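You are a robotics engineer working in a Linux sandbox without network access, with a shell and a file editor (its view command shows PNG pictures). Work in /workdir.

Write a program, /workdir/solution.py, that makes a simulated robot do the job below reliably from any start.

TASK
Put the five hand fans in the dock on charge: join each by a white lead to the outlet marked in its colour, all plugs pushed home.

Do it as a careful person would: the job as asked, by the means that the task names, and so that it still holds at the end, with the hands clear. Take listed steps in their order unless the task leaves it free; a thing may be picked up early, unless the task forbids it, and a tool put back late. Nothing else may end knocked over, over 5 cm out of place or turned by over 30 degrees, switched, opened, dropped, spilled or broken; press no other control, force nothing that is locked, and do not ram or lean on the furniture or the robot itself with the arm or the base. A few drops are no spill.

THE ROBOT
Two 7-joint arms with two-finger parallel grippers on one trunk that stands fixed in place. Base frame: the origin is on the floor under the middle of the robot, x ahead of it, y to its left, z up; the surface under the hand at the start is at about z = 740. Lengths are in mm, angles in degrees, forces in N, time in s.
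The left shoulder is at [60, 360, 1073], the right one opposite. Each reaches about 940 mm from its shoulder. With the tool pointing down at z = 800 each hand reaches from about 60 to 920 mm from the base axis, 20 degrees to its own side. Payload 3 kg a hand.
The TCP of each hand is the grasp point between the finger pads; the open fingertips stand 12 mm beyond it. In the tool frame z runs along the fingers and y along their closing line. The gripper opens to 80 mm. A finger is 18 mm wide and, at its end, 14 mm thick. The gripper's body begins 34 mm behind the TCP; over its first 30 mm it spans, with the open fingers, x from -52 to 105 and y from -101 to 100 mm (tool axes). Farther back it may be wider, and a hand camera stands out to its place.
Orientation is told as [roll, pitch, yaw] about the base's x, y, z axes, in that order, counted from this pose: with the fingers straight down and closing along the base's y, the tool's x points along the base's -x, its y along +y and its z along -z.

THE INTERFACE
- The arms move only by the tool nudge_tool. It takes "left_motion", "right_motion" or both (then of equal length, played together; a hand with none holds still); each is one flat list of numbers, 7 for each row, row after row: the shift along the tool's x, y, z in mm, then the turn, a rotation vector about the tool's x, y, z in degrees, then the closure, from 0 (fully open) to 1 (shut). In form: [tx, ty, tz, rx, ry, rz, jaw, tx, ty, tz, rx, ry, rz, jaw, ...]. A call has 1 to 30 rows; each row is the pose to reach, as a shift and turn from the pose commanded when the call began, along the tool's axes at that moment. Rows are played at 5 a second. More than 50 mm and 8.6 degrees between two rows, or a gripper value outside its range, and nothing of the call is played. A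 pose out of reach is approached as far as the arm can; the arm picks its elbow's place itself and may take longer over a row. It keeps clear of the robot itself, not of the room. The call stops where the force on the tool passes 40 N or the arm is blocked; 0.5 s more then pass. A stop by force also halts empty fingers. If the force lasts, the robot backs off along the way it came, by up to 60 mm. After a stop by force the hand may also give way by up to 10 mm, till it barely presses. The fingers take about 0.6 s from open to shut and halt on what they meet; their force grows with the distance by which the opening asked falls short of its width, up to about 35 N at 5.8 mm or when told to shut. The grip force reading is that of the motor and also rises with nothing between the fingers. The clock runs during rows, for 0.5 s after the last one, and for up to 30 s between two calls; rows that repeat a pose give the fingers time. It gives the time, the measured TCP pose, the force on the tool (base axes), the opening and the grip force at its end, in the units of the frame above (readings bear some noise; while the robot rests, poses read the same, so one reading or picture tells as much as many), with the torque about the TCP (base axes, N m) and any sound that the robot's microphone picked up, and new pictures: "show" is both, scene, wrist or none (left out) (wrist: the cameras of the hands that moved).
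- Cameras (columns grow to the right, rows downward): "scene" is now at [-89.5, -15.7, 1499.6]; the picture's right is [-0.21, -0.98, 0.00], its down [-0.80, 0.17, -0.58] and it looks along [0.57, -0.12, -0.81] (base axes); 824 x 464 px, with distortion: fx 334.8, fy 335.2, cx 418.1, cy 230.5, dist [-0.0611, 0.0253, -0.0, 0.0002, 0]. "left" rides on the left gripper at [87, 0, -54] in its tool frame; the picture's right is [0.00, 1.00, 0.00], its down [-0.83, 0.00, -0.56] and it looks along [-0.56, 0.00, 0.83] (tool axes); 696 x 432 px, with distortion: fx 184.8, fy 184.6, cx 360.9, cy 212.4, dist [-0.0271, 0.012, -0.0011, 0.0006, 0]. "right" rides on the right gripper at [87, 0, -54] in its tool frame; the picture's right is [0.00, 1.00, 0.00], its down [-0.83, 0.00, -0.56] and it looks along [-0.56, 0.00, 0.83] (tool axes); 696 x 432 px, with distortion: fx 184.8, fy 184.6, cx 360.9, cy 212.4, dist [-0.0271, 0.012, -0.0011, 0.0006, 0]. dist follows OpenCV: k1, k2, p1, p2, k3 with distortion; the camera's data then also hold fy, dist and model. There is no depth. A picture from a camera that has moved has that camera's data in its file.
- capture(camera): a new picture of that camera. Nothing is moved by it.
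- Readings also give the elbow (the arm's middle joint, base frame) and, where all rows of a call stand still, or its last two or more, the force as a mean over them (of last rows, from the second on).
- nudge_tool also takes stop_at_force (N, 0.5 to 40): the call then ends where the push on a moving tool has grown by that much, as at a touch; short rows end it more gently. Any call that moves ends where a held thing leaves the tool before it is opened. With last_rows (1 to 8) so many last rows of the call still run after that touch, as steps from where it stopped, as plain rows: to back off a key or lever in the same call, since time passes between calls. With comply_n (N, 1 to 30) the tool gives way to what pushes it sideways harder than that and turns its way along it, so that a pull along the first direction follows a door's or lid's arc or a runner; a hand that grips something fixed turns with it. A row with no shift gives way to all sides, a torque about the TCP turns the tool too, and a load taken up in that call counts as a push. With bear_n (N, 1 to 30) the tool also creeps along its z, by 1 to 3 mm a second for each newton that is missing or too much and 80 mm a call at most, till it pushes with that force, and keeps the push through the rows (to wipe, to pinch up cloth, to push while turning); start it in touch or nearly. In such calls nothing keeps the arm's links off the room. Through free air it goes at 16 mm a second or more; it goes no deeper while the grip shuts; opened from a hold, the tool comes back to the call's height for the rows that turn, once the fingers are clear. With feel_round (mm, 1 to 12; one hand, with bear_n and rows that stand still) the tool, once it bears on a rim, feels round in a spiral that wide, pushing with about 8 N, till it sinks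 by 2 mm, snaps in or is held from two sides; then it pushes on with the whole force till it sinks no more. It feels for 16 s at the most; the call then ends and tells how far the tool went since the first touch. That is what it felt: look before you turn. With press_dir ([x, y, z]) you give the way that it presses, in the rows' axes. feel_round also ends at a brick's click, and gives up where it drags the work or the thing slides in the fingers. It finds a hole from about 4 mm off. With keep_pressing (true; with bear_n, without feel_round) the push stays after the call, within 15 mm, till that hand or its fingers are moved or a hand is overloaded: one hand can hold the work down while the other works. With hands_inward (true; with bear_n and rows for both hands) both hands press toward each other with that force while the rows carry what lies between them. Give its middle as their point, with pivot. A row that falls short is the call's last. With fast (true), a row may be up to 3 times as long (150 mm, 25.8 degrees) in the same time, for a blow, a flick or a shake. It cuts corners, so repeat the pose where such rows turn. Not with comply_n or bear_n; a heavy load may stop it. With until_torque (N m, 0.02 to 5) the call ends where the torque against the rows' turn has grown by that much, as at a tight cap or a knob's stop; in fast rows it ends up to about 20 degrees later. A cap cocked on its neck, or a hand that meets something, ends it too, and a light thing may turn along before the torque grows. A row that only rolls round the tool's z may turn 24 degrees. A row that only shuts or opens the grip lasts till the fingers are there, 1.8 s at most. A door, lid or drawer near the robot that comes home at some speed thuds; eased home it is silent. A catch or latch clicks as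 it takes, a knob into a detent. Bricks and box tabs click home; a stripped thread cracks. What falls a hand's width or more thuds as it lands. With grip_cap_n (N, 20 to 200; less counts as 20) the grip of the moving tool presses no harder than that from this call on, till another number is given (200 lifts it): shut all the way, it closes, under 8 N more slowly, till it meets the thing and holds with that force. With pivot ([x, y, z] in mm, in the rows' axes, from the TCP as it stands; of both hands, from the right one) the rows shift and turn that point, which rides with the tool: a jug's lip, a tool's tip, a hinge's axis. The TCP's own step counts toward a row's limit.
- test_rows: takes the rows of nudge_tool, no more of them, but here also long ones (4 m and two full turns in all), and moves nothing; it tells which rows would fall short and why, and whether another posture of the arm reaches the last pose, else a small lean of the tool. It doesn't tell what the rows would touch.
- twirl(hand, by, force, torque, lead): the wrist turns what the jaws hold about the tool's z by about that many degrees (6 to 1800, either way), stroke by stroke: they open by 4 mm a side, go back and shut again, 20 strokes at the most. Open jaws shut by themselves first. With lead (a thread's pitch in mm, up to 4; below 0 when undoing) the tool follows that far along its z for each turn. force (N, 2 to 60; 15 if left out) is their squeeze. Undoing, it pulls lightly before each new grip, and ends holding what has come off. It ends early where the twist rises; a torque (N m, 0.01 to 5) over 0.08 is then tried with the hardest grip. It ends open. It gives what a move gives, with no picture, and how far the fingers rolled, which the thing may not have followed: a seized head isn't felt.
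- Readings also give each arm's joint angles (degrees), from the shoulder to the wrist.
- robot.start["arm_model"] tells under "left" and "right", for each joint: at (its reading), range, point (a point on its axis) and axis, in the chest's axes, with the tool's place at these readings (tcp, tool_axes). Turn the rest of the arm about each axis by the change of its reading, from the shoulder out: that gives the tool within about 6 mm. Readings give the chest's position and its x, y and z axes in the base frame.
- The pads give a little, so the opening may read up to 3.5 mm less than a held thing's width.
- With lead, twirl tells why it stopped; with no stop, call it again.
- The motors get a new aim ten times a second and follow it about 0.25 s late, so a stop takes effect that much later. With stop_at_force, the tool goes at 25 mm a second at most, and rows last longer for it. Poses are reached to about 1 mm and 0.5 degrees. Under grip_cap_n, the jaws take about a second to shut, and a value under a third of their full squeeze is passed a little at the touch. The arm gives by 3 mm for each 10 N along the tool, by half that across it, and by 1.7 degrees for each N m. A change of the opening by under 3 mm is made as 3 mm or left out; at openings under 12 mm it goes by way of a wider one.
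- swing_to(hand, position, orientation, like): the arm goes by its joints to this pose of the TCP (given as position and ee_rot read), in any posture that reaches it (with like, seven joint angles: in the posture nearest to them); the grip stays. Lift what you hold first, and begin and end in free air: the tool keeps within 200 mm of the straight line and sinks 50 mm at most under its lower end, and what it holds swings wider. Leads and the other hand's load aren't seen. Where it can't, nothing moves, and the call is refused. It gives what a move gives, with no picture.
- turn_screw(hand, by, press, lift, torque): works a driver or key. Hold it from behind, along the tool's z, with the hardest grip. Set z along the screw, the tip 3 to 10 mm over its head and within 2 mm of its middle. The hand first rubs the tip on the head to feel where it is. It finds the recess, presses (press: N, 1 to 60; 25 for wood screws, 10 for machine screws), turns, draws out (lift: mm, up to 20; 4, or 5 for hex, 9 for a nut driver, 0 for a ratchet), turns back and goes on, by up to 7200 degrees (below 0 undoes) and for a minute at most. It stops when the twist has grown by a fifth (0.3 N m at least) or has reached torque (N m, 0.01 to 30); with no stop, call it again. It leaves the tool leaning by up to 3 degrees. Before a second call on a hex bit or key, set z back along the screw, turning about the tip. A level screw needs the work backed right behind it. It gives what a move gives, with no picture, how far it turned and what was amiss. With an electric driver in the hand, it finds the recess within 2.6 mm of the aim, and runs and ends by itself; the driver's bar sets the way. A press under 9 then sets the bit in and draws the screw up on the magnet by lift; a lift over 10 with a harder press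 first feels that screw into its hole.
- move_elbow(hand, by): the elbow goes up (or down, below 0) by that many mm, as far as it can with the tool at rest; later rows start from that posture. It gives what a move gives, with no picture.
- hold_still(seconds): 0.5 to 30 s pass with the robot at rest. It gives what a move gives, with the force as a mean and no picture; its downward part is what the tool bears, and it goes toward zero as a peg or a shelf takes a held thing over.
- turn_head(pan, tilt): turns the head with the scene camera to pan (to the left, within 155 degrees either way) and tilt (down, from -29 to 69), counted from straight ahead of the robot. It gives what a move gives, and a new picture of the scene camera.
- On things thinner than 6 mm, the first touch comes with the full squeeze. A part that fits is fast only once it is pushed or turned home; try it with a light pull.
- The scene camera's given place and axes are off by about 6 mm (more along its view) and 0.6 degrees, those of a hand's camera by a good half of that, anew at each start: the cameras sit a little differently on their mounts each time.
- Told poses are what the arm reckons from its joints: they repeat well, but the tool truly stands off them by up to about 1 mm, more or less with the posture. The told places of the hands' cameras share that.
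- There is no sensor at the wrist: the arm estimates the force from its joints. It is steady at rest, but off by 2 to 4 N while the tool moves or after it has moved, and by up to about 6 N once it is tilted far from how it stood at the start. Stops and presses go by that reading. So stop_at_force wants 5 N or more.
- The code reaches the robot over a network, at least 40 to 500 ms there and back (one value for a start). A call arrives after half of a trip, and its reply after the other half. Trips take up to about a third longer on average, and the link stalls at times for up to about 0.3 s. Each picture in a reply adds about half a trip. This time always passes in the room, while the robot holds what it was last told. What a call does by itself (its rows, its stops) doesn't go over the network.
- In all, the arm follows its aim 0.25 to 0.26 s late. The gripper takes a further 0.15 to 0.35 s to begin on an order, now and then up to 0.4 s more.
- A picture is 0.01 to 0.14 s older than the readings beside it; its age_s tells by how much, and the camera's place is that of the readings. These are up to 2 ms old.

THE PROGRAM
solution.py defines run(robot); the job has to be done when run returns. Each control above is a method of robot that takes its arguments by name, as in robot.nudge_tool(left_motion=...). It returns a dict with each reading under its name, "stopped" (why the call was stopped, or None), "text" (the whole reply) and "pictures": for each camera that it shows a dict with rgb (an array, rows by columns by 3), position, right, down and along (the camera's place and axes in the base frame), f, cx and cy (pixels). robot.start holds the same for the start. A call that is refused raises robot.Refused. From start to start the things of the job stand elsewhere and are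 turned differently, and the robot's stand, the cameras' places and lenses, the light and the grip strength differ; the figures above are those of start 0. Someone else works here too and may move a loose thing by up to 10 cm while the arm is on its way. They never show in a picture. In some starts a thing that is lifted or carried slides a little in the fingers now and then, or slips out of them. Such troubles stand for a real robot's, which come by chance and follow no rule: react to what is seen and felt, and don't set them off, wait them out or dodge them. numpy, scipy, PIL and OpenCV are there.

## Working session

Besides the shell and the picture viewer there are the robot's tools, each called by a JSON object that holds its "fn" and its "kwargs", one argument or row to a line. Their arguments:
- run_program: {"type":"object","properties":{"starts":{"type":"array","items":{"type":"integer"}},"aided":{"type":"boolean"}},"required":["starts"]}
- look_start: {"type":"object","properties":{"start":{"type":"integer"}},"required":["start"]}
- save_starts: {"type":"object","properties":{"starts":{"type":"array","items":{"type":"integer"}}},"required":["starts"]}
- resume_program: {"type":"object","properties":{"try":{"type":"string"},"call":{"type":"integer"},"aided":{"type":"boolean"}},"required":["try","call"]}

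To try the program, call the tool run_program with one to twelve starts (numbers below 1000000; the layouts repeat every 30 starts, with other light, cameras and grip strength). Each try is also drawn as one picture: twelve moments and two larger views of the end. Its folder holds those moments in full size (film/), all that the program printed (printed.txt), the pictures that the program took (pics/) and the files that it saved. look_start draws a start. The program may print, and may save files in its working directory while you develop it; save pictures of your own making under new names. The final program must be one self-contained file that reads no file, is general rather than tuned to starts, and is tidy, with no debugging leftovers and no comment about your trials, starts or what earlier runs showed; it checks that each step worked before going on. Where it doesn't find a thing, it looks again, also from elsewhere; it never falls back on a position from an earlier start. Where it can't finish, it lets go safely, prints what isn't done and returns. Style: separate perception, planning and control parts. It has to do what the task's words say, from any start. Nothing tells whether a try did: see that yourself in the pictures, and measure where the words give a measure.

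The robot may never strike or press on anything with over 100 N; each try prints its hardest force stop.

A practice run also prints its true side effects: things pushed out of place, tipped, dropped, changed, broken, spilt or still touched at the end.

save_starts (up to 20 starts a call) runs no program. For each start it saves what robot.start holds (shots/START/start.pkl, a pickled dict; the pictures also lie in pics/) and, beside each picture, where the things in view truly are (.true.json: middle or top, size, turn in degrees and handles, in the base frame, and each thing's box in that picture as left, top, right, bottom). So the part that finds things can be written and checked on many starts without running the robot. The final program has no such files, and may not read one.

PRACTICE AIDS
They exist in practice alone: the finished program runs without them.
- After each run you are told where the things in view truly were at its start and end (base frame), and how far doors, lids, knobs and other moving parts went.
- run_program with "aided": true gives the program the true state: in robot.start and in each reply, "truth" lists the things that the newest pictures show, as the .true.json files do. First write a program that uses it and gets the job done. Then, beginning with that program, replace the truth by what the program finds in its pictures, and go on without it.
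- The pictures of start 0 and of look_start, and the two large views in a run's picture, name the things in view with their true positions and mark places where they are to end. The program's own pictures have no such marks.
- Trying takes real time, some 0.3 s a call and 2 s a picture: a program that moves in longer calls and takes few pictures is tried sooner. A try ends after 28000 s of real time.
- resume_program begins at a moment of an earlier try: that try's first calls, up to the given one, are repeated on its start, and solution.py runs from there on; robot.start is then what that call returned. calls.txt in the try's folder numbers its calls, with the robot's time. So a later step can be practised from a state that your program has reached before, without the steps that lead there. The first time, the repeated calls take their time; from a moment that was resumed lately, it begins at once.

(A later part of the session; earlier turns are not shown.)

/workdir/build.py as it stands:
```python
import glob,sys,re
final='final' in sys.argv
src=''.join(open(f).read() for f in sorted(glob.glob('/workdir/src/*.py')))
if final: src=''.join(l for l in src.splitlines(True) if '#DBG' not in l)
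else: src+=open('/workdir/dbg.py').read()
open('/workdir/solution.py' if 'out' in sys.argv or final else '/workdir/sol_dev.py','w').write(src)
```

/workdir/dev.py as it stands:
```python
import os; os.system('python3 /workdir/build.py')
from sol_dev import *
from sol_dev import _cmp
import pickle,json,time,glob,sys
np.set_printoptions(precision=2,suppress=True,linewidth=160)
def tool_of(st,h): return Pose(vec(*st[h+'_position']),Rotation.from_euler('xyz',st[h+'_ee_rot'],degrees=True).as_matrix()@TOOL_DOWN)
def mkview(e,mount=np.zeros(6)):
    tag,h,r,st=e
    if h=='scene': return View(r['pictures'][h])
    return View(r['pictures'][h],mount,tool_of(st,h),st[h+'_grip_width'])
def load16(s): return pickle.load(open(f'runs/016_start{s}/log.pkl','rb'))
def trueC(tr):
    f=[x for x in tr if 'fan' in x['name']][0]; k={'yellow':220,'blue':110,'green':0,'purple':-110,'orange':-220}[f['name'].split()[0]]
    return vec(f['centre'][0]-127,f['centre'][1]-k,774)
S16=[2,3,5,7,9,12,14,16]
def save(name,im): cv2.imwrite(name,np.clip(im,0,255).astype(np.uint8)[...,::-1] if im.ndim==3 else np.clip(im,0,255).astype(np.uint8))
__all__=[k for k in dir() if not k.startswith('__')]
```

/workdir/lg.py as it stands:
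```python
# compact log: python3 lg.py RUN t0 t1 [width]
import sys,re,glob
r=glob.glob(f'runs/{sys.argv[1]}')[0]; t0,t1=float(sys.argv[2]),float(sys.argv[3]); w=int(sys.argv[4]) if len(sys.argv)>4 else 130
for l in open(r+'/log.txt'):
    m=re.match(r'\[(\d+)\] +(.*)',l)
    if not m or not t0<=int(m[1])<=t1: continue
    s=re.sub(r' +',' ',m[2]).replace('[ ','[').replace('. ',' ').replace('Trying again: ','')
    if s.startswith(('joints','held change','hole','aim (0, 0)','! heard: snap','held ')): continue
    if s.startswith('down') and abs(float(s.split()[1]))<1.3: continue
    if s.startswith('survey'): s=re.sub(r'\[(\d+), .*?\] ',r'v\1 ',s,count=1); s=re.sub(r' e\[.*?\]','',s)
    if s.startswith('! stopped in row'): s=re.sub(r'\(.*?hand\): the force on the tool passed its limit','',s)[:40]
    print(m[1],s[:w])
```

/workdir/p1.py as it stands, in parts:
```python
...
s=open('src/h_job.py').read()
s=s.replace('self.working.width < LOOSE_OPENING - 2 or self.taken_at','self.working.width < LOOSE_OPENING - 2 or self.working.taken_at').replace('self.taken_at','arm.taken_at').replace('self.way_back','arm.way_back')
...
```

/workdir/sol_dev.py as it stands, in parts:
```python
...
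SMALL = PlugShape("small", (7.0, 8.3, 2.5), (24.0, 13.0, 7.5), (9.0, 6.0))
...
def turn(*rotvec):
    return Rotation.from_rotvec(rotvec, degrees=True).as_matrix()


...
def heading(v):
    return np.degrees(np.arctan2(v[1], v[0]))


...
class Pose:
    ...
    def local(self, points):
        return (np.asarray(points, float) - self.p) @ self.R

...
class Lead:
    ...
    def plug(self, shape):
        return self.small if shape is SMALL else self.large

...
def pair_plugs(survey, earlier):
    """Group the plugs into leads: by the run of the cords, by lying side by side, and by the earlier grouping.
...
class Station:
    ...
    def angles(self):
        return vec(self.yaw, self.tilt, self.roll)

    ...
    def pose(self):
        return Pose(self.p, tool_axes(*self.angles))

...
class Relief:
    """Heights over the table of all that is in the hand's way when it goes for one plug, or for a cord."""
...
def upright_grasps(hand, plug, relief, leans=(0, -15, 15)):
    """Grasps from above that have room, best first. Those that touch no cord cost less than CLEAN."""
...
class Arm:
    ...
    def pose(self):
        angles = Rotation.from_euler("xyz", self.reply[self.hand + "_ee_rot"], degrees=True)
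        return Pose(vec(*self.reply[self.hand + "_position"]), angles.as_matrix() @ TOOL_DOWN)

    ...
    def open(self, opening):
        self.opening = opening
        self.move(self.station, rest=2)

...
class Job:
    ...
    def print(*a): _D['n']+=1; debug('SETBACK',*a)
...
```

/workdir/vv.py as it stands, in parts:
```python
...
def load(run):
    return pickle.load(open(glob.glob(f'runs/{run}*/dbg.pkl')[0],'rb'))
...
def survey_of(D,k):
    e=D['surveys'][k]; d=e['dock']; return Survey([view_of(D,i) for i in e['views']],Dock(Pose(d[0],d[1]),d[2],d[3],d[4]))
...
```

```bash
cd /workdir && python3 lg.py 057_start69 426 1200 170 | grep -v -E "aim|push|held|hole|down|ease|lane|tether|grip" | head -120; cat d9.py | head -30
```

```text
426 after 52
426 FAN 3 -168.0
444 survey 5 v53 6 plugs; 
444 leads [-36,-153 -74,-152 d15c] [-2,191 -40,191 d17c] *[-71,-241 -110,-240 d13c]
444 overlaps [891, 0]
444 leaning False 0.0 0.01 0.5
444 carry small 2.3 [447.1 -300.8 754.8] [-91.3 15 0 ] [397.2 -194.5 743.4] -75.0
454 close 58 s[447 -300 744.] h88 r0 p-0 s0.84 e[-2.5 -0.2 0.1] tilt90
474 caged 59 s[402 -200 744.] h112 r0 p0 s0.83 e[-1 -0.1 0.1] tilt90
478 caged 60 s[403 -202 744.] h116 r0 p-0 s0.91 e[-0.5 0.2 0.1] tilt90
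482 SETBACK the hand met something above the table.
505 survey 6 v61 5 plugs; s[479 -214 747.] h67 r90 p-0 s0.65 tilt90
505 leads *[-115,-145 -121,-233 d24c] [-2,191 -40,191 d16c] [-40,-154 - d60]
505 overlaps [0, 1]
505 leaning True 0.01 -0.03 0.49
514 close 66 s[403 -205 744.] h117 r0 p-0 s0.94 e[-0.5 -0.6 0.1] tilt87
521 transfer 0 4 [-130 -143.1 -34 ]
559 after 68
576 survey 7 v69 4 plugs; l[432 -232 749.] h-165 r90 p-0 s0.65 tilt83 / s[477 -216 747.] h45 r90 p-0 s0.51 tilt90
576 leads [-2,191 -40,191 d17c] *[- -86,-172 d36]
576 leaning False 89.96 -0.07 0.51
576 carry large 1.2 [432.3 -232.1 757.3] [15.4 15 0 ] [377.3 -89.5 744.2] -15.0
587 close 74 l[432 -232 749.] h-165 r90 p-0 s0.65 e[0.5 1.3 -0.8] tilt83
606 no regrasp True
611 ! right hand out of reach, approached as far as the arm can: row 3 (row 3: joint 5, 6 at its end (1 is at the shoulder); short by 16.0 mm and 0.0 degree
612 ! right hand out of reach, approached as far as the arm can: row 1 (row 1: joint 5, 6 at its end (1 is at the shoulder); short by 24.0 mm and 1.0 degree
613 ! right hand out of reach, approached as far as the arm can: row 1 (row 1: joint 5, 6 at its end (1 is at the shoulder); short by 23.0 mm and 1.0 degree
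614 ! right hand out of reach, approached as far as the arm can: row 1 (row 1: joint 5, 6 at its end (1 is at the shoulder); short by 21.0 mm and 1.0 degree
615 ! right hand out of reach, approached as far as the arm can: row 1 (row 1: joint 5, 6 at its end (1 is at the shoulder); short by 21.0 mm and 1.0 degree
616 ! right hand out of reach, approached as far as the arm can: row 1 (row 1: joint 5, 6 at its end (1 is at the shoulder); short by 42.0 mm and 2.0 degree
616 withdraw failed [367.9 -89.9 911.7] [68.1, 14.2, -17.6, 127.0, 162.4, -33.2, -99.5]
617 ! right hand out of reach, approached as far as the arm can: row 1 (row 1: joint 5, 6 at its end (1 is at the shoulder); short by 26.0 mm and 5.0 degree
618 ! right hand out of reach, approached as far as the arm can: row 1 (row 1: joint 5, 6 at its end (1 is at the shoulder); short by 26.0 mm and 5.0 degree
619 ! right hand out of reach, approached as far as the arm can: row 1 (row 1: joint 5, 6 at its end (1 is at the shoulder); short by 25.0 mm and 5.0 degree
620 ! right hand out of reach, approached as far as the arm can: row 1 (row 1: joint 5, 6 at its end (1 is at the shoulder); short by 25.0 mm and 5.0 degree
620 ! right hand out of reach, approached as far as the arm can: row 1 (row 1: joint 5, 6 at its end (1 is at the shoulder); short by 24.0 mm and 5.0 degree
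621 ! right hand out of reach, approached as far as the arm can: row 1 (row 1: joint 5, 6 at its end (1 is at the shoulder); short by 24.0 mm and 5.0 degree
622 ! right hand out of reach, approached as far as the arm can: row 1 (row 1: joint 5, 6 at its end (1 is at the shoulder); short by 24.0 mm and 5.0 degree
623 ! right hand out of reach, approached as far as the arm can: row 1 (row 1: joint 5, 6 at its end (1 is at the shoulder); short by 24.0 mm and 5.0 degree
624 ! right hand out of reach, approached as far as the arm can: row 1 (row 1: joint 5, 6 at its end (1 is at the shoulder); short by 23.0 mm and 5.0 degree
625 ! right hand out of reach, approached as far as the arm can: row 1 (row 1: joint 5, 6 at its end (1 is at the shoulder); short by 23.0 mm and 5.0 degree
626 ! right hand out of reach, approached as far as the arm can: row 1 (row 1: joint 5, 6 at its end (1 is at the shoulder); short by 23.0 mm and 4.0 degree
627 ! right hand out of reach, approached as far as the arm can: row 1 (row 1: joint 5, 6 at its end (1 is at the shoulder); short by 23.0 mm and 4.0 degree
628 ! right hand out of reach, approached as far as the arm can: row 1 (row 1: joint 5, 6 at its end (1 is at the shoulder); short by 22.0 mm and 4.0 degree
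629 ! right hand out of reach, approached as far as the arm can: row 1 (row 1: joint 5, 6 at its end (1 is at the shoulder); short by 22.0 mm and 4.0 degree
630 ! right hand out of reach, approached as far as the arm can: row 1 (row 1: joint 5, 6 at its end (1 is at the shoulder); short by 22.0 mm and 4.0 degree
631 ! right hand out of reach, approached as far as the arm can: row 1 (row 1: joint 5, 6 at its end (1 is at the shoulder); short by 22.0 mm and 4.0 degree
632 ! right hand out of reach, approached as far as the arm can: row 1 (row 1: joint 5, 6 at its end (1 is at the shoulder); short by 21.0 mm and 4.0 degree
632 ! right hand out of reach, approached as far as the arm can: row 1 (row 1: joint 5, 6 at its end (1 is at the shoulder); short by 21.0 mm and 4.0 degree
634 ! right hand out of reach, approached as far as the arm can: row 1 (row 1: joint 5, 6 at its end (1 is at the shoulder); short by 21.0 mm and 4.0 degree
634 ! right hand out of reach, approached as far as the arm can: row 1 (row 1: joint 5, 6 at its end (1 is at the shoulder); short by 21.0 mm and 4.0 degree
635 ! right hand out of reach, approached as far as the arm can: row 1 (row 1: joint 5, 6 at its end (1 is at the shoulder); short by 21.0 mm and 4.0 degree
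636 ! right hand out of reach, approached as far as the arm can: row 1 (row 1: joint 5, 6 at its end (1 is at the shoulder); short by 21.0 mm and 4.0 degree
637 ! right hand out of reach, approached as far as the arm can: row 1 (row 1: joint 5, 6 at its end (1 is at the shoulder); short by 20.0 mm and 4.0 degree
638 ! right hand out of reach, approached as far as the arm can: row 1 (row 1: joint 5, 6 at its end (1 is at the shoulder); short by 20.0 mm and 4.0 degree
639 ! right hand out of reach, approached as far as the arm can: row 1 (row 1: joint 5, 6 at its end (1 is at the shoulder); short by 20.0 mm and 4.0 degree
640 ! right hand out of reach, approached as far as the arm can: row 1 (row 1: joint 5, 6 at its end (1 is at the shoulder); short by 20.0 mm and 4.0 degree
640 withdraw failed [364.3 -96.6 927.3] [48.5, 9.1, -0.6, 129.1, 164.8, -32.8, -105.5]
641 ! right hand out of reach, approached as far as the arm can: row 1 (row 1: joint 5, 6 at its end (1 is at the shoulder); short by 31.0 mm and 1.0 degree
641 withdraw failed [367.3 -93.5 928.4] [48.7, 9.4, -0.5, 128.5, 164.1, -32.8, -104.6]
642 ! right hand out of reach, approached as far as the arm can: row 1 (row 1: joint 5, 6 at its end (1 is at the shoulder); short by 32.0 mm and 3.0 degree
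642 withdraw failed [369 -92 928.2] [48.1, 9.5, -0.3, 128.2, 164.6, -32.6, -105.6]
643 ! right hand out of reach, approached as far as the arm can: row 1 (row 1: joint 5, 6 at its end (1 is at the shoulder); short by 36.0 mm and 5.0 degree
643 withdraw failed [369.1 -92.3 928.1] [48.1, 9.5, -0.3, 128.2, 164.6, -32.6, -105.6]
644 ! right hand out of reach, approached as far as the arm can: row 1 (row 1: joint 5, 6 at its end (1 is at the shoulder); short by 30.0 mm and 6.0 degree
644 withdraw failed [371.1 -93.3 929.4] [47.6, 9.5, -0.2, 128.0, 164.9, -32.7, -106.8]
661 survey 8 v75 4 plugs; s[478 -215 747.] h41 r90 p-0 s0.53 tilt90
661 leads [-2,191 -40,191 d17c] *[- -136,-22 d21]
661 leaning False 0.0 -0.05 0.49
661 carry large 0.0 [382.5 -81.8 752.9] [-29.4 0 0 ] [377.3 -119.5 744.2] -15.0
672 close 80 l[382 -81 745.] h150 r0 p-0 s0.78 e[-1.5 -0.2 0.3] tilt88
694 caged 81 l[379 -119 744.] h156 r0 p0 s0.86 e[-0.4 0.9 -0.2] tilt90
698 transfer 0 6 [-130 -117 -34.]
732 after 83
732 FAN 0 -168.0
751 survey 9 v84 3 plugs; s[479 -214 747.] h41 r90 p-0 s0.52 tilt90
751 leads *[-2,191 -40,191 d22c]
751 leaning False 0.0 -0.0 0.47
751 carry small 0.75 [517.9 126.2 753.5] [-89.8 0 0 ] [428.5 149.6 744 ] 75.0
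760 close 89 s[518 133 744.] h-89 r0 p-0 s0.74 e[0.4 -1.4 -0.5] tilt90
774 no regrasp False
794 survey 10 v90 3 plugs; s[479 -215 747.] h42 r90 p0 s0.63 tilt90
794 leads *[-91,207 -40,192 d16c] [-41,-154 - d60]
794 leaning False 0.02 -0.02 0.47
794 carry small 0.0 [429.1 146.8 753.5] [64.4 0 0 ] [418.5 119.6 744 ] 60.0
803 close 95 s[429 146 744.] h-116 r0 p-0 s0.86 e[-0.7 0 -0.5] tilt90
819 caged 96 s[420 121 744.] h-119 r0 p-0 s0.84 e[-0.2 -1 -0 ] tilt90
824 transfer 0 4 [-130 219.9 -34 ]
861 after 98
878 survey 11 v99 2 plugs; l[445 199 749.] h179 r90 p0 s0.64 tilt90 / s[479 -215 747.] h41 r90 p0 s0.59 tilt90
878 leads [-41,-154 - d60] *[- -75,259 d32]
878 leaning False 89.94 0.0 0.48
878 carry large 0.0 [444.7 198.8 756 ] [-0.9 0 0 ] [378.5 74.6 744.8] -0.0
888 close 104 l[443 199 749.] h179 r90 p0 s0.54 e[-0.2 -1.3 0.8] tilt90
909 caged 105 None
929 survey 12 v106 2 plugs; s[479 -215 747.] h41 r90 p0 s0.55 tilt90
929 leads *[- -136,127 d18]
929 leaning False 0.0 0.0 0.46
929 carry large 0.0 [384.1 66.7 753.5] [30.3 0 0 ] [378.5 104.6 744.8] 15.0
938 close 111 l[382 66 745.] h-149 r0 p0 s0.67 e[-1.2 -0.2 -1.2] tilt90
960 caged 112 l[380 105 745.] h-160 r0 p0 s0.64 e[-0.2 -0.8 -0.8] tilt90
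964 transfer 0 6 [-130 58.5 -34 ]
993 after 114
993 FAN 4 -168.0
1011 final 119
1044 survey 13 v120 1 plugs; s[479 -215 747.] h41 r90 p-0 s0.65 tilt90
1044 FAN 4 -168.0
1068 survey 14 v130 1 plugs; s[478 -215 747.] h40 r90 p-0 s0.55 tilt90
1068 SETBACK no lead is in sight.
1091 survey 15 v135 1 plugs; s[478 -215 747.] h41 r90 p-0 s0.60 tilt90
1091 leads *[-40,-155 - d60]
1091 leaning False 89.99 -0.02 0.47
1091 carry small 0.0 [478.2 -214.8 754.1] [40.5 0 0 ] [427.2 -179.6 743.4] -105.0
1103 close 140 s[477 -215 747.] h41 r90 p-0 s0.94 e[1 -0.7 1.1] tilt90
1116 no regrasp False
1136 survey 16 v141 1 plugs; s[425 -183 747.] h50 r90 p-0 s0.75 tilt89
1136 leads *[-94,-123 - d60]
1136 leaning False 89.95 -0.01 0.49
1136 carry small 0.0 [424.5 -183 754.1] [-130.1 0 0 ] [377.3 -119.5 743.4] -90.0
1150 close 146 s[425 -182 747.] h49 r90 p-0 s0.73 e[-1.1 0.3 0.7] tilt89
# d9.py RUN k1 k2.. : rectified survey pictures side by side
from vv import *
D=load(sys.argv[1]); ims=[]
y0,y1=(float(a) for a in sys.argv[2].split(','))
for k in map(int,sys.argv[3:]):
    e=D['surveys'][k]; d=e['dock']; dock=Dock(Pose(d[0],d[1]),d[2],d[3],d[4]); vs=[view_of(D,i) for i in e['views']]
    g=plane_grid(dock.frame,np.arange(170,-200,-1.),np.arange(y1,y0,-1.),-31); im=np.zeros(g.shape,np.float32); best=np.full(g.shape[:2],np.inf)
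    for v in vs:
        r=v.camera.p-g; c=np.where(v.sees(g),(r**2).sum(2)/r[...,2],np.inf); b=c<best; best[b]=c[b]; im[b]=v.sample(g)[b]
    im=im.astype(np.uint8); cv2.putText(im,f"{k} t{e['t']:.0f}",(3,16),0,.6,(255,0,0),2); ims.append(im)
c=max(1,int(1300/(y1-y0))); c=min(c,len(ims)); ims+=[ims[0]*0]*(-len(ims)%c); save('v/m.png',np.vstack([np.hstack(ims[i:i+c]) for i in range(0,len(ims),c)]))
```

```bash
cd /workdir && python3 d9.py 057_start69 -480,-40 5 6 7 13 15 16
```

```text
(no output)
```

View /workdir/v/m.png

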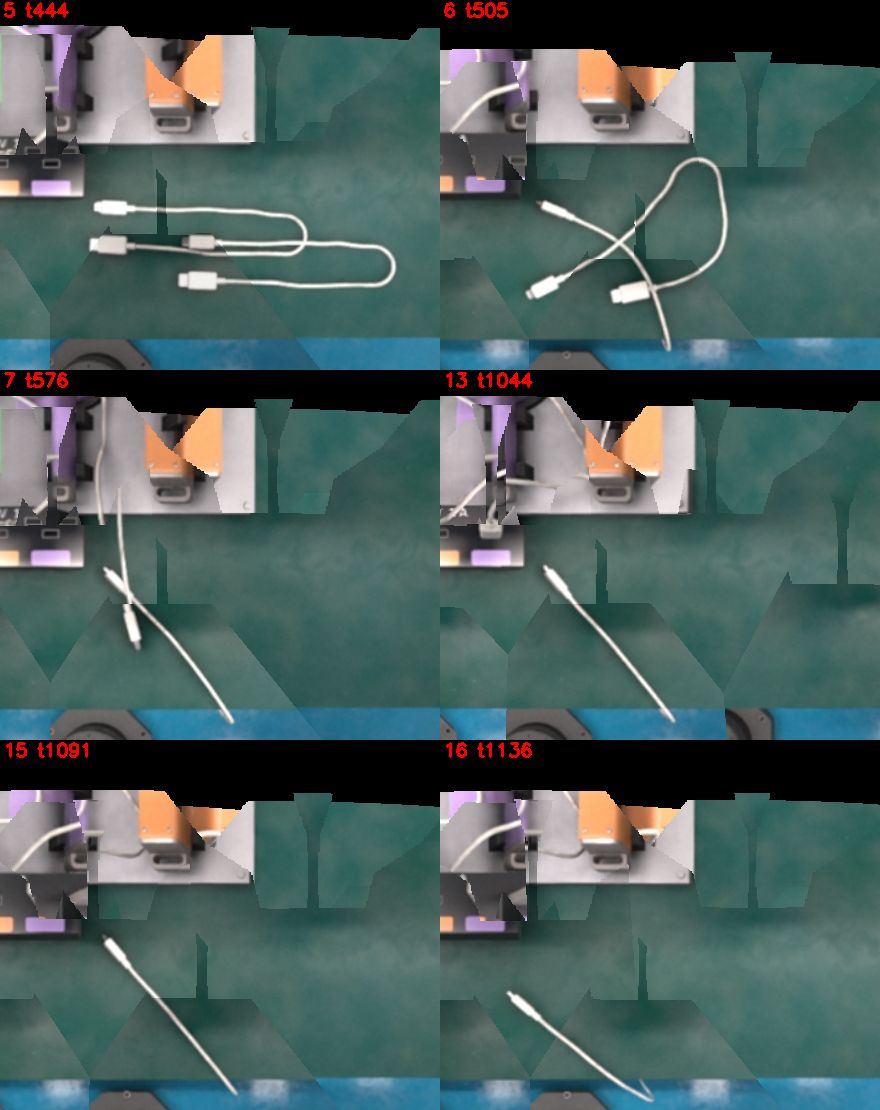

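```bash
cd /workdir && ls -d runs/* 2>/dev/null | tail -3; grep -n "runs\|def load" vv.py | head -5; for d in $(ls -d */0[45][0-9]_start* 2>/dev/null); do o=$(grep -h "overlaps" $d/log.txt 2>/dev/null | head -3 | tr '\n' ';'); [ -n "$o" ] && echo "$d $o $(tail -1 $d/printed.txt)"; done | cut -c1-200
```

```text
runs/057_start73
runs/057_start77
runs/057_start81
3:def load(run):
4:    return pickle.load(open(glob.glob(f'runs/{run}*/dbg.pkl')[0],'rb'))
runs/051_start26 [485]   overlaps [0, 0, 2757];[648]   overlaps [0, 0, 1545];[738]   overlaps [0, 0, 845, 3384]; seated 8 setbacks 8
runs/052_start0 [75]   overlaps [0, 0, 2223, 0];[75]   overlaps [0, 0, 0, 299];[75]   overlaps [2223, 0, 0, 0]; 
runs/052_start13 [91]   overlaps [0, 0, 0, 1924];[91]   overlaps [1924, 0, 0, 0]; 
runs/052_start15 [77]   overlaps [844, 0, 0, 0];[77]   overlaps [844, 0, 0, 0];[77]   overlaps [0, 0, 0, 2722]; 
runs/052_start21 [81]   overlaps [0, 0, 0, 4101];[81]   overlaps [0, 4101, 0, 0]; 
runs/052_start26 [77]   overlaps [0, 0, 0, 2707];[77]   overlaps [0, 2707, 0, 0]; 
runs/054_start15 [108]   overlaps [0, 766, 0, 0];[1336]   overlaps [0, 2705, 0]; seated 10 setbacks 8
runs/054_start26 [472]   overlaps [0, 0, 2757]; seated 8 setbacks 15
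runs/055_start30 [381]   overlaps [2330, 0, 0];[618]   overlaps [0, 258]; seated 9 setbacks 3
runs/055_start56 [294]   overlaps [0, 0, 2784];[364]   overlaps [0, 0, 3100];[435]   overlaps [0, 0, 3361]; seated 10 setbacks 8
runs/055_start57 [100]   overlaps [0, 0, 23, 0];[323]   overlaps [285, 0, 0];[491]   overlaps [14, 0]; seated 10 setbacks 2
runs/056_start45 [106]   overlaps [0, 0, 0, 795];[667]   overlaps [0, 2538, 0]; seated 10 setbacks 2
runs/056_start60 [394]   overlaps [2100, 0, 0];[730]   overlaps [0, 4836]; seated 10 setbacks 0
runs/056_start86 [1046]   overlaps [0, 0, 6135];[1127]   overlaps [0, 0, 3219]; seated 8 setbacks 19
runs/057_start116 [291]   overlaps [0, 0, 2703]; seated 10 setbacks 1
runs/057_start69 [289]   overlaps [0, 592, 0];[444]   overlaps [891, 0];[505]   overlaps [0, 1]; seated 8 setbacks 10
runs/057_start73 [531]   overlaps [0, 1868]; seated 10 setbacks 0
runs/057_start77 [372]   overlaps [0, 250, 0]; seated 9 setbacks 6
runs/057_start81 [303]   overlaps [0, 0, 2391]; seated 10 setbacks 0
```

```bash
cd /workdir && cat vv.py | head -40; python3 vv.py 057_start69 2 2 200,100,520,340 53 54 57 58
```

```text
# vv.py run cols scale crop ids... : montage of logged views
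from dev import *
def load(run):
    return pickle.load(open(glob.glob(f'runs/{run}*/dbg.pkl')[0],'rb'))
def view_of(D,i):
    e=D['views'][i]; p=dict(e['pic']); p['rgb']=cv2.imdecode(p['rgb'],1); v=View(p,e['mount'],Pose(*e['tool']),e['opening']); v.no=i; v.truth=e['truth']; return v
def survey_of(D,k):
    e=D['surveys'][k]; d=e['dock']; return Survey([view_of(D,i) for i in e['views']],Dock(Pose(d[0],d[1]),d[2],d[3],d[4]))
if __name__=='__main__':
    D=load(sys.argv[1]); cols=int(sys.argv[2]); sc=float(sys.argv[3]); crop=sys.argv[4]; ims=[]
    for i in map(int,sys.argv[5:]):
        v=view_of(D,i); x0,y0,x1,y1=(0,0,696,390) if crop=='-' else map(int,crop.split(','))
        im=cv2.resize(v.rgb[y0:y1,x0:x1],None,fx=sc,fy=sc,interpolation=cv2.INTER_CUBIC if sc>1 else cv2.INTER_AREA).clip(0,255).astype(np.uint8)
        for tag,no,name,p,R,s in D['plugs']:
            if no==i:
                sh=LARGE if name=='large' else SMALL; P,_,_=silhouette(v,sh,Pose(p,R))
                for q in v.project(Pose(p,R).apply(P)): cv2.circle(im,np.rint((q-[x0,y0]+.5)*sc-.5).astype(int).tolist(),int(sc>2),(255,0,0),-1)
        cv2.putText(im,str(i),(3,16),0,.6,(255,0,0),2); ims.append(im)
    ims+=[ims[0]*0]*(-len(ims)%cols); save('v/m.png',np.vstack([np.hstack(ims[i:i+cols]) for i in range(0,len(ims),cols)]))
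```

View /workdir/v/m.png

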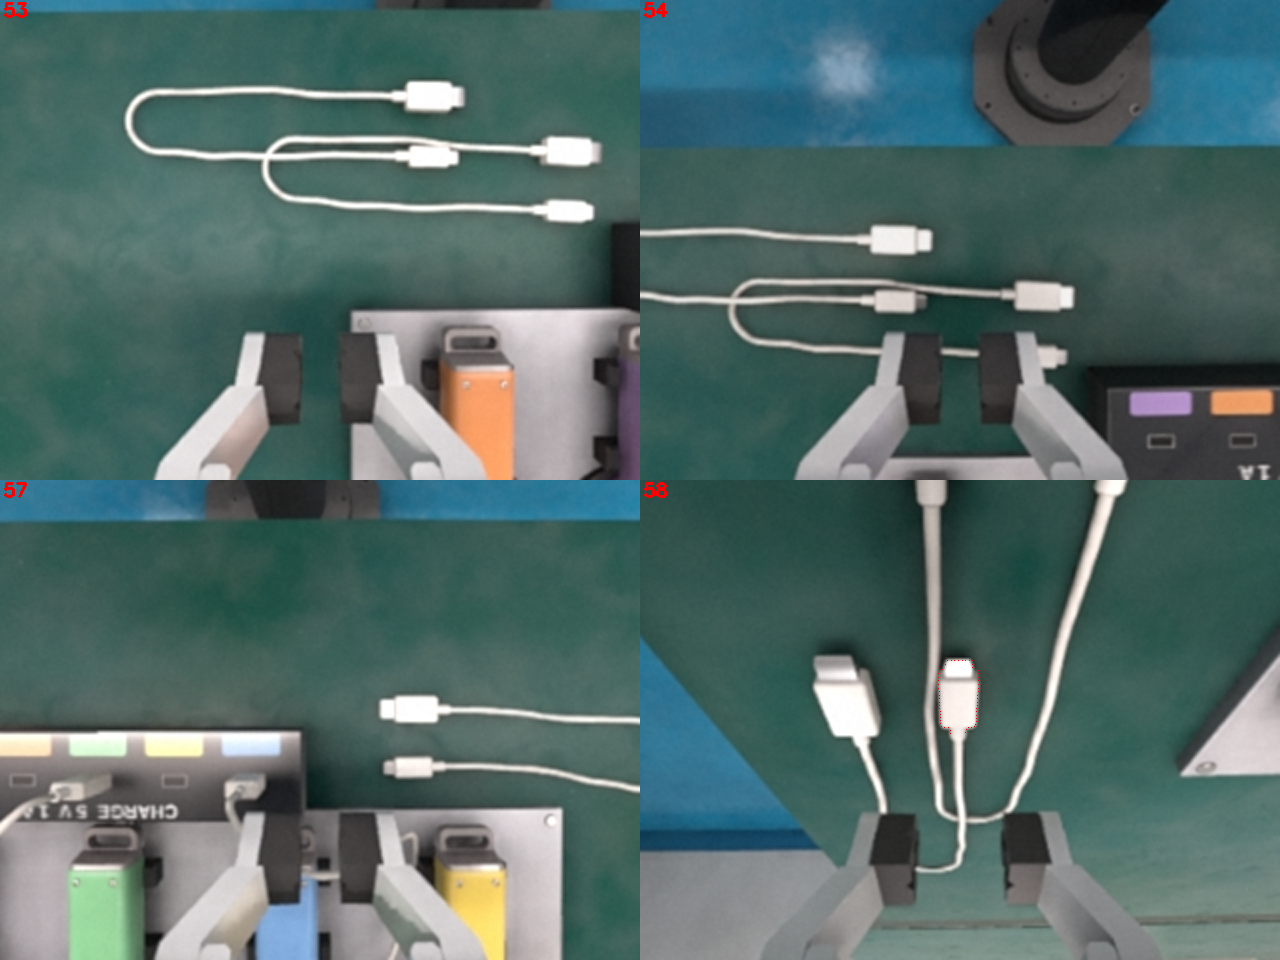

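```bash
cd /workdir && python3 lg.py 057_start69 444 484 170; python3 vv.py 057_start69 2 1 - 59 60; sed -n 274,292p src/h_job.py; cat src/g_ctl.py | sed -n 1,200p
```

```text
444 survey 5 v53 6 plugs; 
444 leads [-36,-153 -74,-152 d15c] [-2,191 -40,191 d17c] *[-71,-241 -110,-240 d13c]
444 overlaps [891, 0]
444 leaning False 0.0 0.01 0.5
444 carry small 2.3 [447.1 -300.8 754.8] [-91.3 15 0 ] [397.2 -194.5 743.4] -75.0
454 close 58 s[447 -300 744.] h88 r0 p-0 s0.84 e[-2.5 -0.2 0.1] tilt90
462 grip 12.4
474 caged 59 s[402 -200 744.] h112 r0 p0 s0.83 e[-1 -0.1 0.1] tilt90
478 caged 60 s[403 -202 744.] h116 r0 p-0 s0.91 e[-0.5 0.2 0.1] tilt90
481 down 3.1 [0.1 1.5 3.6]
482 down 3.1 [0.5 2.3 4.2]
482 SETBACK the hand met something above the table.
            raise Setback(f"the fingers missed the {plug.shape.name} plug")
        debug("grip", arm.width)  #DBG
        arm.taken_at, self.scrapes_in_a_row = arm.station, 0
        return seen

    def carry(self, arm, lead, plug, grasp, place, lift):
        """Take a plug from above and set it down, still in the fingers."""
        debug("carry", plug.shape.name, grasp.cost, grasp.station.p, grasp.station.angles, place.p, heading(-place.R[:, 0]))  #DBG
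        seen = self.grip(arm, plug, grasp)
        end = arm.station.following(seen.pose, place)
        end = end.at_height(max(end.p[2] + place.p[2] - seen.pose.p[2], arm.dock.table + fingertip_depth(end.tilt)))
        plug.pose = place
        self.tried_places.append((place.p, 30.0))
        arm.go(*carrying_way(arm.station, end, plug.axis, lift, lead, arm.dock), step=22, rest=0)
        if arm.width < 5:
            raise Setback(f"the {plug.shape.name} plug slipped out of the fingers")
        self.touch_down(arm, end)
        arm.taken_at = None



# ============================================================================
# Control
# ============================================================================

OUT_OF_REACH = "out of reach"
PADS_GIVE = 0.7


class Setback(Exception):
    """A step didn't work out; the job looks again and goes on from what it finds."""


class Blocked(Setback):
    """An arm didn't get through."""


class Arm:
    """One arm with its gripper and camera."""

    def __init__(self, robot, hand):
        self.robot, self.hand, self.side = robot, hand, SIDE[hand]
        self.shoulder = SHOULDER * (1, self.side, 1)
        self.reply = robot.start
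        self.mount = np.zeros(6)
        self.dock = None
        self.heard = set()              # "snap" once a plug has gone home, "pop" once one has come out
        self.taken_at = None            # the station at which the plug in the fingers was picked up
        self.way_back = []              # stations that lead back toward it with the cord clear of the dock
        self.opening = min(self.width, FULL_OPENING)
        self.station = Station(np.zeros(3))
        self._adopt_pose()

    @property
    def pose(self):
        angles = Rotation.from_euler("xyz", self.reply[self.hand + "_ee_rot"], degrees=True)
        return Pose(vec(*self.reply[self.hand + "_position"]), angles.as_matrix() @ TOOL_DOWN)

    @property
    def width(self):
        return self.reply[self.hand + "_grip_width"]

    @property
    def force(self):
        return vec(*self.reply[self.hand + "_contact_force"])

    @property
    def snapped(self):
        return "snap" in self.heard

    def _adopt_pose(self):
        """Count from the measured pose, as the robot does after a stop."""
        self.aim = self.pose
        pitch, roll, yaw = Rotation.from_matrix(self.aim.R @ TOOL_DOWN).as_euler("yxz", degrees=True)
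        self.station = Station(self.aim.p, self.station.yaw + wrap(yaw - self.station.yaw), -pitch, roll)

    def _note(self, reply):
        self.reply = reply
        sounds = " ".join(line for line in reply["text"].splitlines() if line.startswith("heard"))
        self.heard |= {sound for sound in ("snap", "pop") if sound in sounds}
        debug_reply(self, reply)  #DBG

    def _path(self, stations, step, angle):
        path, here = [], self.station
        for goal in stations:
            swing = np.linalg.norm(goal.angles - here.angles)
            count = max(1, int(np.ceil(max(np.linalg.norm(goal.p - here.p) / step, swing / angle))))
            path += [here.toward(goal, (k + 1) / count) for k in range(count)]
            here = goal
        return path

    def _rows(self, path):
        closure = 1 - self.opening / FULL_OPENING
        rows = [(*self.aim.local(s.p), *rotvec_of(self.aim.R.T @ s.pose.R), closure) for s in path]
        return {self.hand + "_motion": [float(value) for row in rows for value in row]}

    def can_follow(self, *stations):
        for step, angle in ((30, 10), (45, 14), (65, 18), (100, 25), (200, 45), (400, 90)):
            path = self._path(stations, step, angle)
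            if len(path) <= 30:
                try:
                    return "fall short" not in self.robot.test_rows(**self._rows(path))["text"]
                except self.robot.Refused:
                    break
        return False

    def _just_missed(self):
        """The row, if any, of which the last call fell short by little for its height over the table."""
        miss = re.search(r"row (\d+): .*?short by ([\d.]+) mm and ([\d.]+) degrees", self.reply["text"])
        room = min(30.0, 0.4 * (self.pose.p[2] - self.dock.table - 15)) if self.dock else 0.0
        return int(miss[1]) if miss and float(miss[2]) < room and float(miss[3]) < 10 else None

    def move(self, *stations, step=40.0, rest=1, **options):
        """Go through these stations, cutting corners that are just out of reach. Returns why the move ended early,
        or None."""
        path, misses = self._path(stations, step, 7.5), 0
        path += path[-1:] * rest
        while path:
            part = path[:20]
            try:
                self._note(self.robot.nudge_tool(**self._rows(part), **options))
            except self.robot.Refused as refusal:
                self._adopt_pose()
                return str(refusal)
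            self.station, self.aim = part[-1], part[-1].pose
            short = OUT_OF_REACH in self.reply["text"] or np.linalg.norm(self.pose.p - self.aim.p) > 12
            if not (short or self.reply["stopped"]):
                path = path[20:]
                continue
            row, misses = self._just_missed(), misses + 1
            self._adopt_pose()
            if self.reply["stopped"] or not row or misses > 25 or np.linalg.norm(part[row - 1].p - path[-1].p) < 1:
                return self.reply["stopped"] or OUT_OF_REACH
            path = self._path(path[row:], 45.0, 8.0)
        return None

    def go(self, *stations, within=0.0, **options):
        """A move that has to get through, or, if its end is out of reach, to come within this distance of it."""
        why = self.move(*stations, **options)
        if why and not (why == OUT_OF_REACH and np.linalg.norm(self.pose.p - stations[-1].p) < within):
            debug("stopped", why[:90], self.force)  #DBG
            raise Blocked(f"the {self.hand} arm didn't get through")

    def close_in(self, target, heights, **options):
        """Come down over a target by stages, each making up for what the arm missed sideways in the last."""
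        offset = np.zeros(3)
        for height in heights:
            self.go(target.shifted(height * UP + offset), step=14, **options)
            offset = offset + np.clip(0.9 * (target.p - self.pose.p) * (1, 1, 0), -2, 2)
        return target.shifted(offset)

    def open(self, opening):
        self.opening = opening
        self.move(self.station, rest=2)

    def shut(self, gently=False):
        """Shut the fingers. Returns the width of what they hold."""
        self.opening = 0.0
        for _ in range(2):
            if not self.move(self.station, rest=6 if gently else 2, grip_cap_n=20 if gently else 200):
                break
        return self.width

    def holds_flat(self, shape, tolerance=1.5):
        """Whether the fingers are shut on the narrow sides of such a plug."""
        return abs(self.width + PADS_GIVE - shape.body[1]) <= tolerance

    def ease_wrist(self, goal, *stations):
        """Go to goal in a posture from which the further stations are in reach. If need be the wrist is taken round
        first: the hand leans back, turns aside, leans forward again and turns back."""
        cord_side = np.copysign(1, self.taken_at.yaw - goal.yaw)
        detours = [[]] + [[replace(goal, tilt=tilt), replace(goal, tilt=tilt, yaw=goal.yaw + swing),
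                           replace(goal, yaw=goal.yaw + swing)]
                          for tilt in (10, -15) for swing in cord_side * vec(40, 70, -40, -70, 100, -100)]
        for further in (stations, stations, stations[:1]):
            detour = next((way for way in detours if self.can_follow(*way, goal, *further)), None)
            debug("ease", detour and detour[1].angles, self.reply[self.hand + "_joint angles"]) if detour != [] else 0  #DBG
            if detour is not None and not self.move(*detour, goal, step=16, rest=2) and self.can_follow(*further):
                return
        self.go(goal, step=16, rest=2)

    def look(self):
        reply = self.robot.capture(camera=self.hand)
        view = View(reply["pictures"][self.hand], self.mount, self.pose, self.width)
        debug_view(self, reply, view)  #DBG
        return view

    def _swing(self, place):
        like = [-self.side * heading(place - self.shoulder), -20, 0, 145, 0, 58, 0]
        try:
            self._note(self.robot.swing_to(hand=self.hand, position=[float(v) for v in place],
                                           orientation=[0.0, 0.0, 0.0], like=[float(v) for v in like]))
        except self.robot.Refused:
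            return False
        self.station = Station(place)
        self._adopt_pose()
        return np.linalg.norm(self.pose.p - place) < 20

    def withdraw(self, place):
        """Rise clear of everything and swing to this place, into the posture in the middle of the joints' ranges."""
        high = self.station.at_height(max(self.station.p[2], place[2]))
        unfolded = high.shifted(150 * unit((high.p - self.shoulder) * (1, 1, 0)))
        for station in (high, replace(high, tilt=0.0), unfolded, replace(unfolded, tilt=0.0),
                        high.toward(Station(place), 0.5), Station(place), None):
            if station:
                self.move(station, rest=0)
            if (self.pose.p[2] > place[2] - 50 or not station) and self._swing(place):
                return
            debug("withdraw failed", self.pose.p, self.reply[self.hand + "_joint angles"])  #DBG
        if np.linalg.norm(self.pose.p - place) > 40:
            raise Setback(f"the {self.hand} arm couldn't draw back")
```

View /workdir/v/m.png

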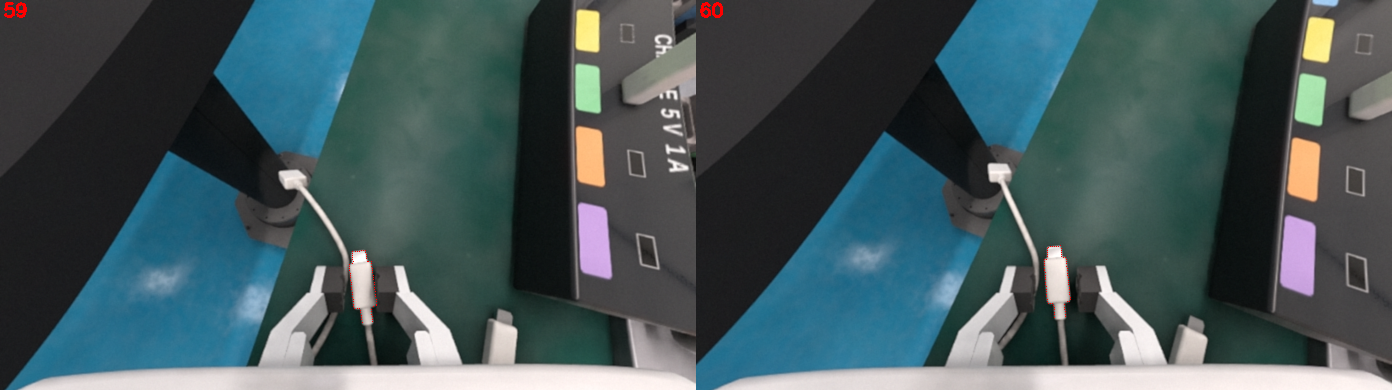

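```bash
cd /workdir && python3 build.py >/dev/null; cat > d30.py <<'EOF'
from vv import *
D=load('057_start69'); s=survey_of(D,5); leads=pair_plugs(s,[])
lead=min(leads,key=lambda l: s.dock.frame.local(l.small.pose.p)[1]); plug=lead.small
for o in leads:
    if o is not lead and o.cord is not None:
        q=Pose(plug.pose.p,turn(0,0,heading(plug.axis))).local(o.cord); q=q[(abs(q[:,0])<25)&(abs(q[:,1])<15)]
        print(q[:,:2].round(1).tolist())
r=Relief(s,leads,plug)
for g in upright_grasps('right',plug,r)[:5]: print(round(g.cost,1),plug.pose.local(g.station.p).round(1),g.station.angles.round(),g.opening)
print(SMALL.body)
EOF
python3 d30.py
```

```text
[[-19.0, 11.7], [-13.0, 11.8], [-7.0, 11.9], [-1.0, 10.0], [5.1, 8.1], [11.1, 8.3], [17.1, 8.4], [23.1, 8.5]]
[]
2.3 [ 0.   0.  10.9] [-91.  15.   0.] 23.0
3.0 [-5.   0.  10.9] [-91.  15.   0.] 23.0
3.3 [ 0.   0.  10.9] [-91.  15.   0.] 19.0
3.4 [ 0.   0.  10.9] [-91. -15.   0.] 23.0
4.0 [-5.   0.  10.9] [-91.  15.   0.] 19.0
(24.0, 13.0, 7.5)
```

```bash
cd /workdir && cat > st7.py <<'EOF'
import glob,re,sys,numpy as np
rows=[]
for d in sorted(glob.glob('runs/05[4-7]_*')):
    try: L=open(d+'/log.txt').read().splitlines()
    except: continue
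    for i,l in enumerate(L):
        if ' aim ' in l and i+1<len(L) and 'push' in L[i+1]:
            m=re.search(r'push \[([^\]]*)\]',L[i+1]); v=[float(x) for x in m[1].split()]
            rows.append((v[2],d[5:],L[i+1][:90],'True' in L[i+1]))
z=np.array([r[0] for r in rows if not r[3]])
print(np.histogram(z,np.arange(-3,5.1,.4)))
for r in rows:
    if r[0]>0.9: print(r[1],r[2])
EOF
python3 st7.py | cut -c1-150 | head -60
```

```text
(array([16,  6,  8,  2,  4, 17, 33, 33, 12,  5,  0,  1,  0,  0,  1,  0,  0,
        0,  0,  0]), array([-3. , -2.6, -2.2, -1.8, -1.4, -1. , -0.6, -0.2,  0.2,  0.6,  1. ,
        1.4,  1.8,  2.2,  2.6,  3. ,  3.4,  3.8,  4.2,  4.6,  5. ]))
055_start56 [862] push [ 0.3 -1.   2.9] [ 1.3 -0.9  2.8] False 16.2
057_start77 [718] push [ 0.4 -0.7  1.6] [-2.7  1.7  2.2] False 12.1
```

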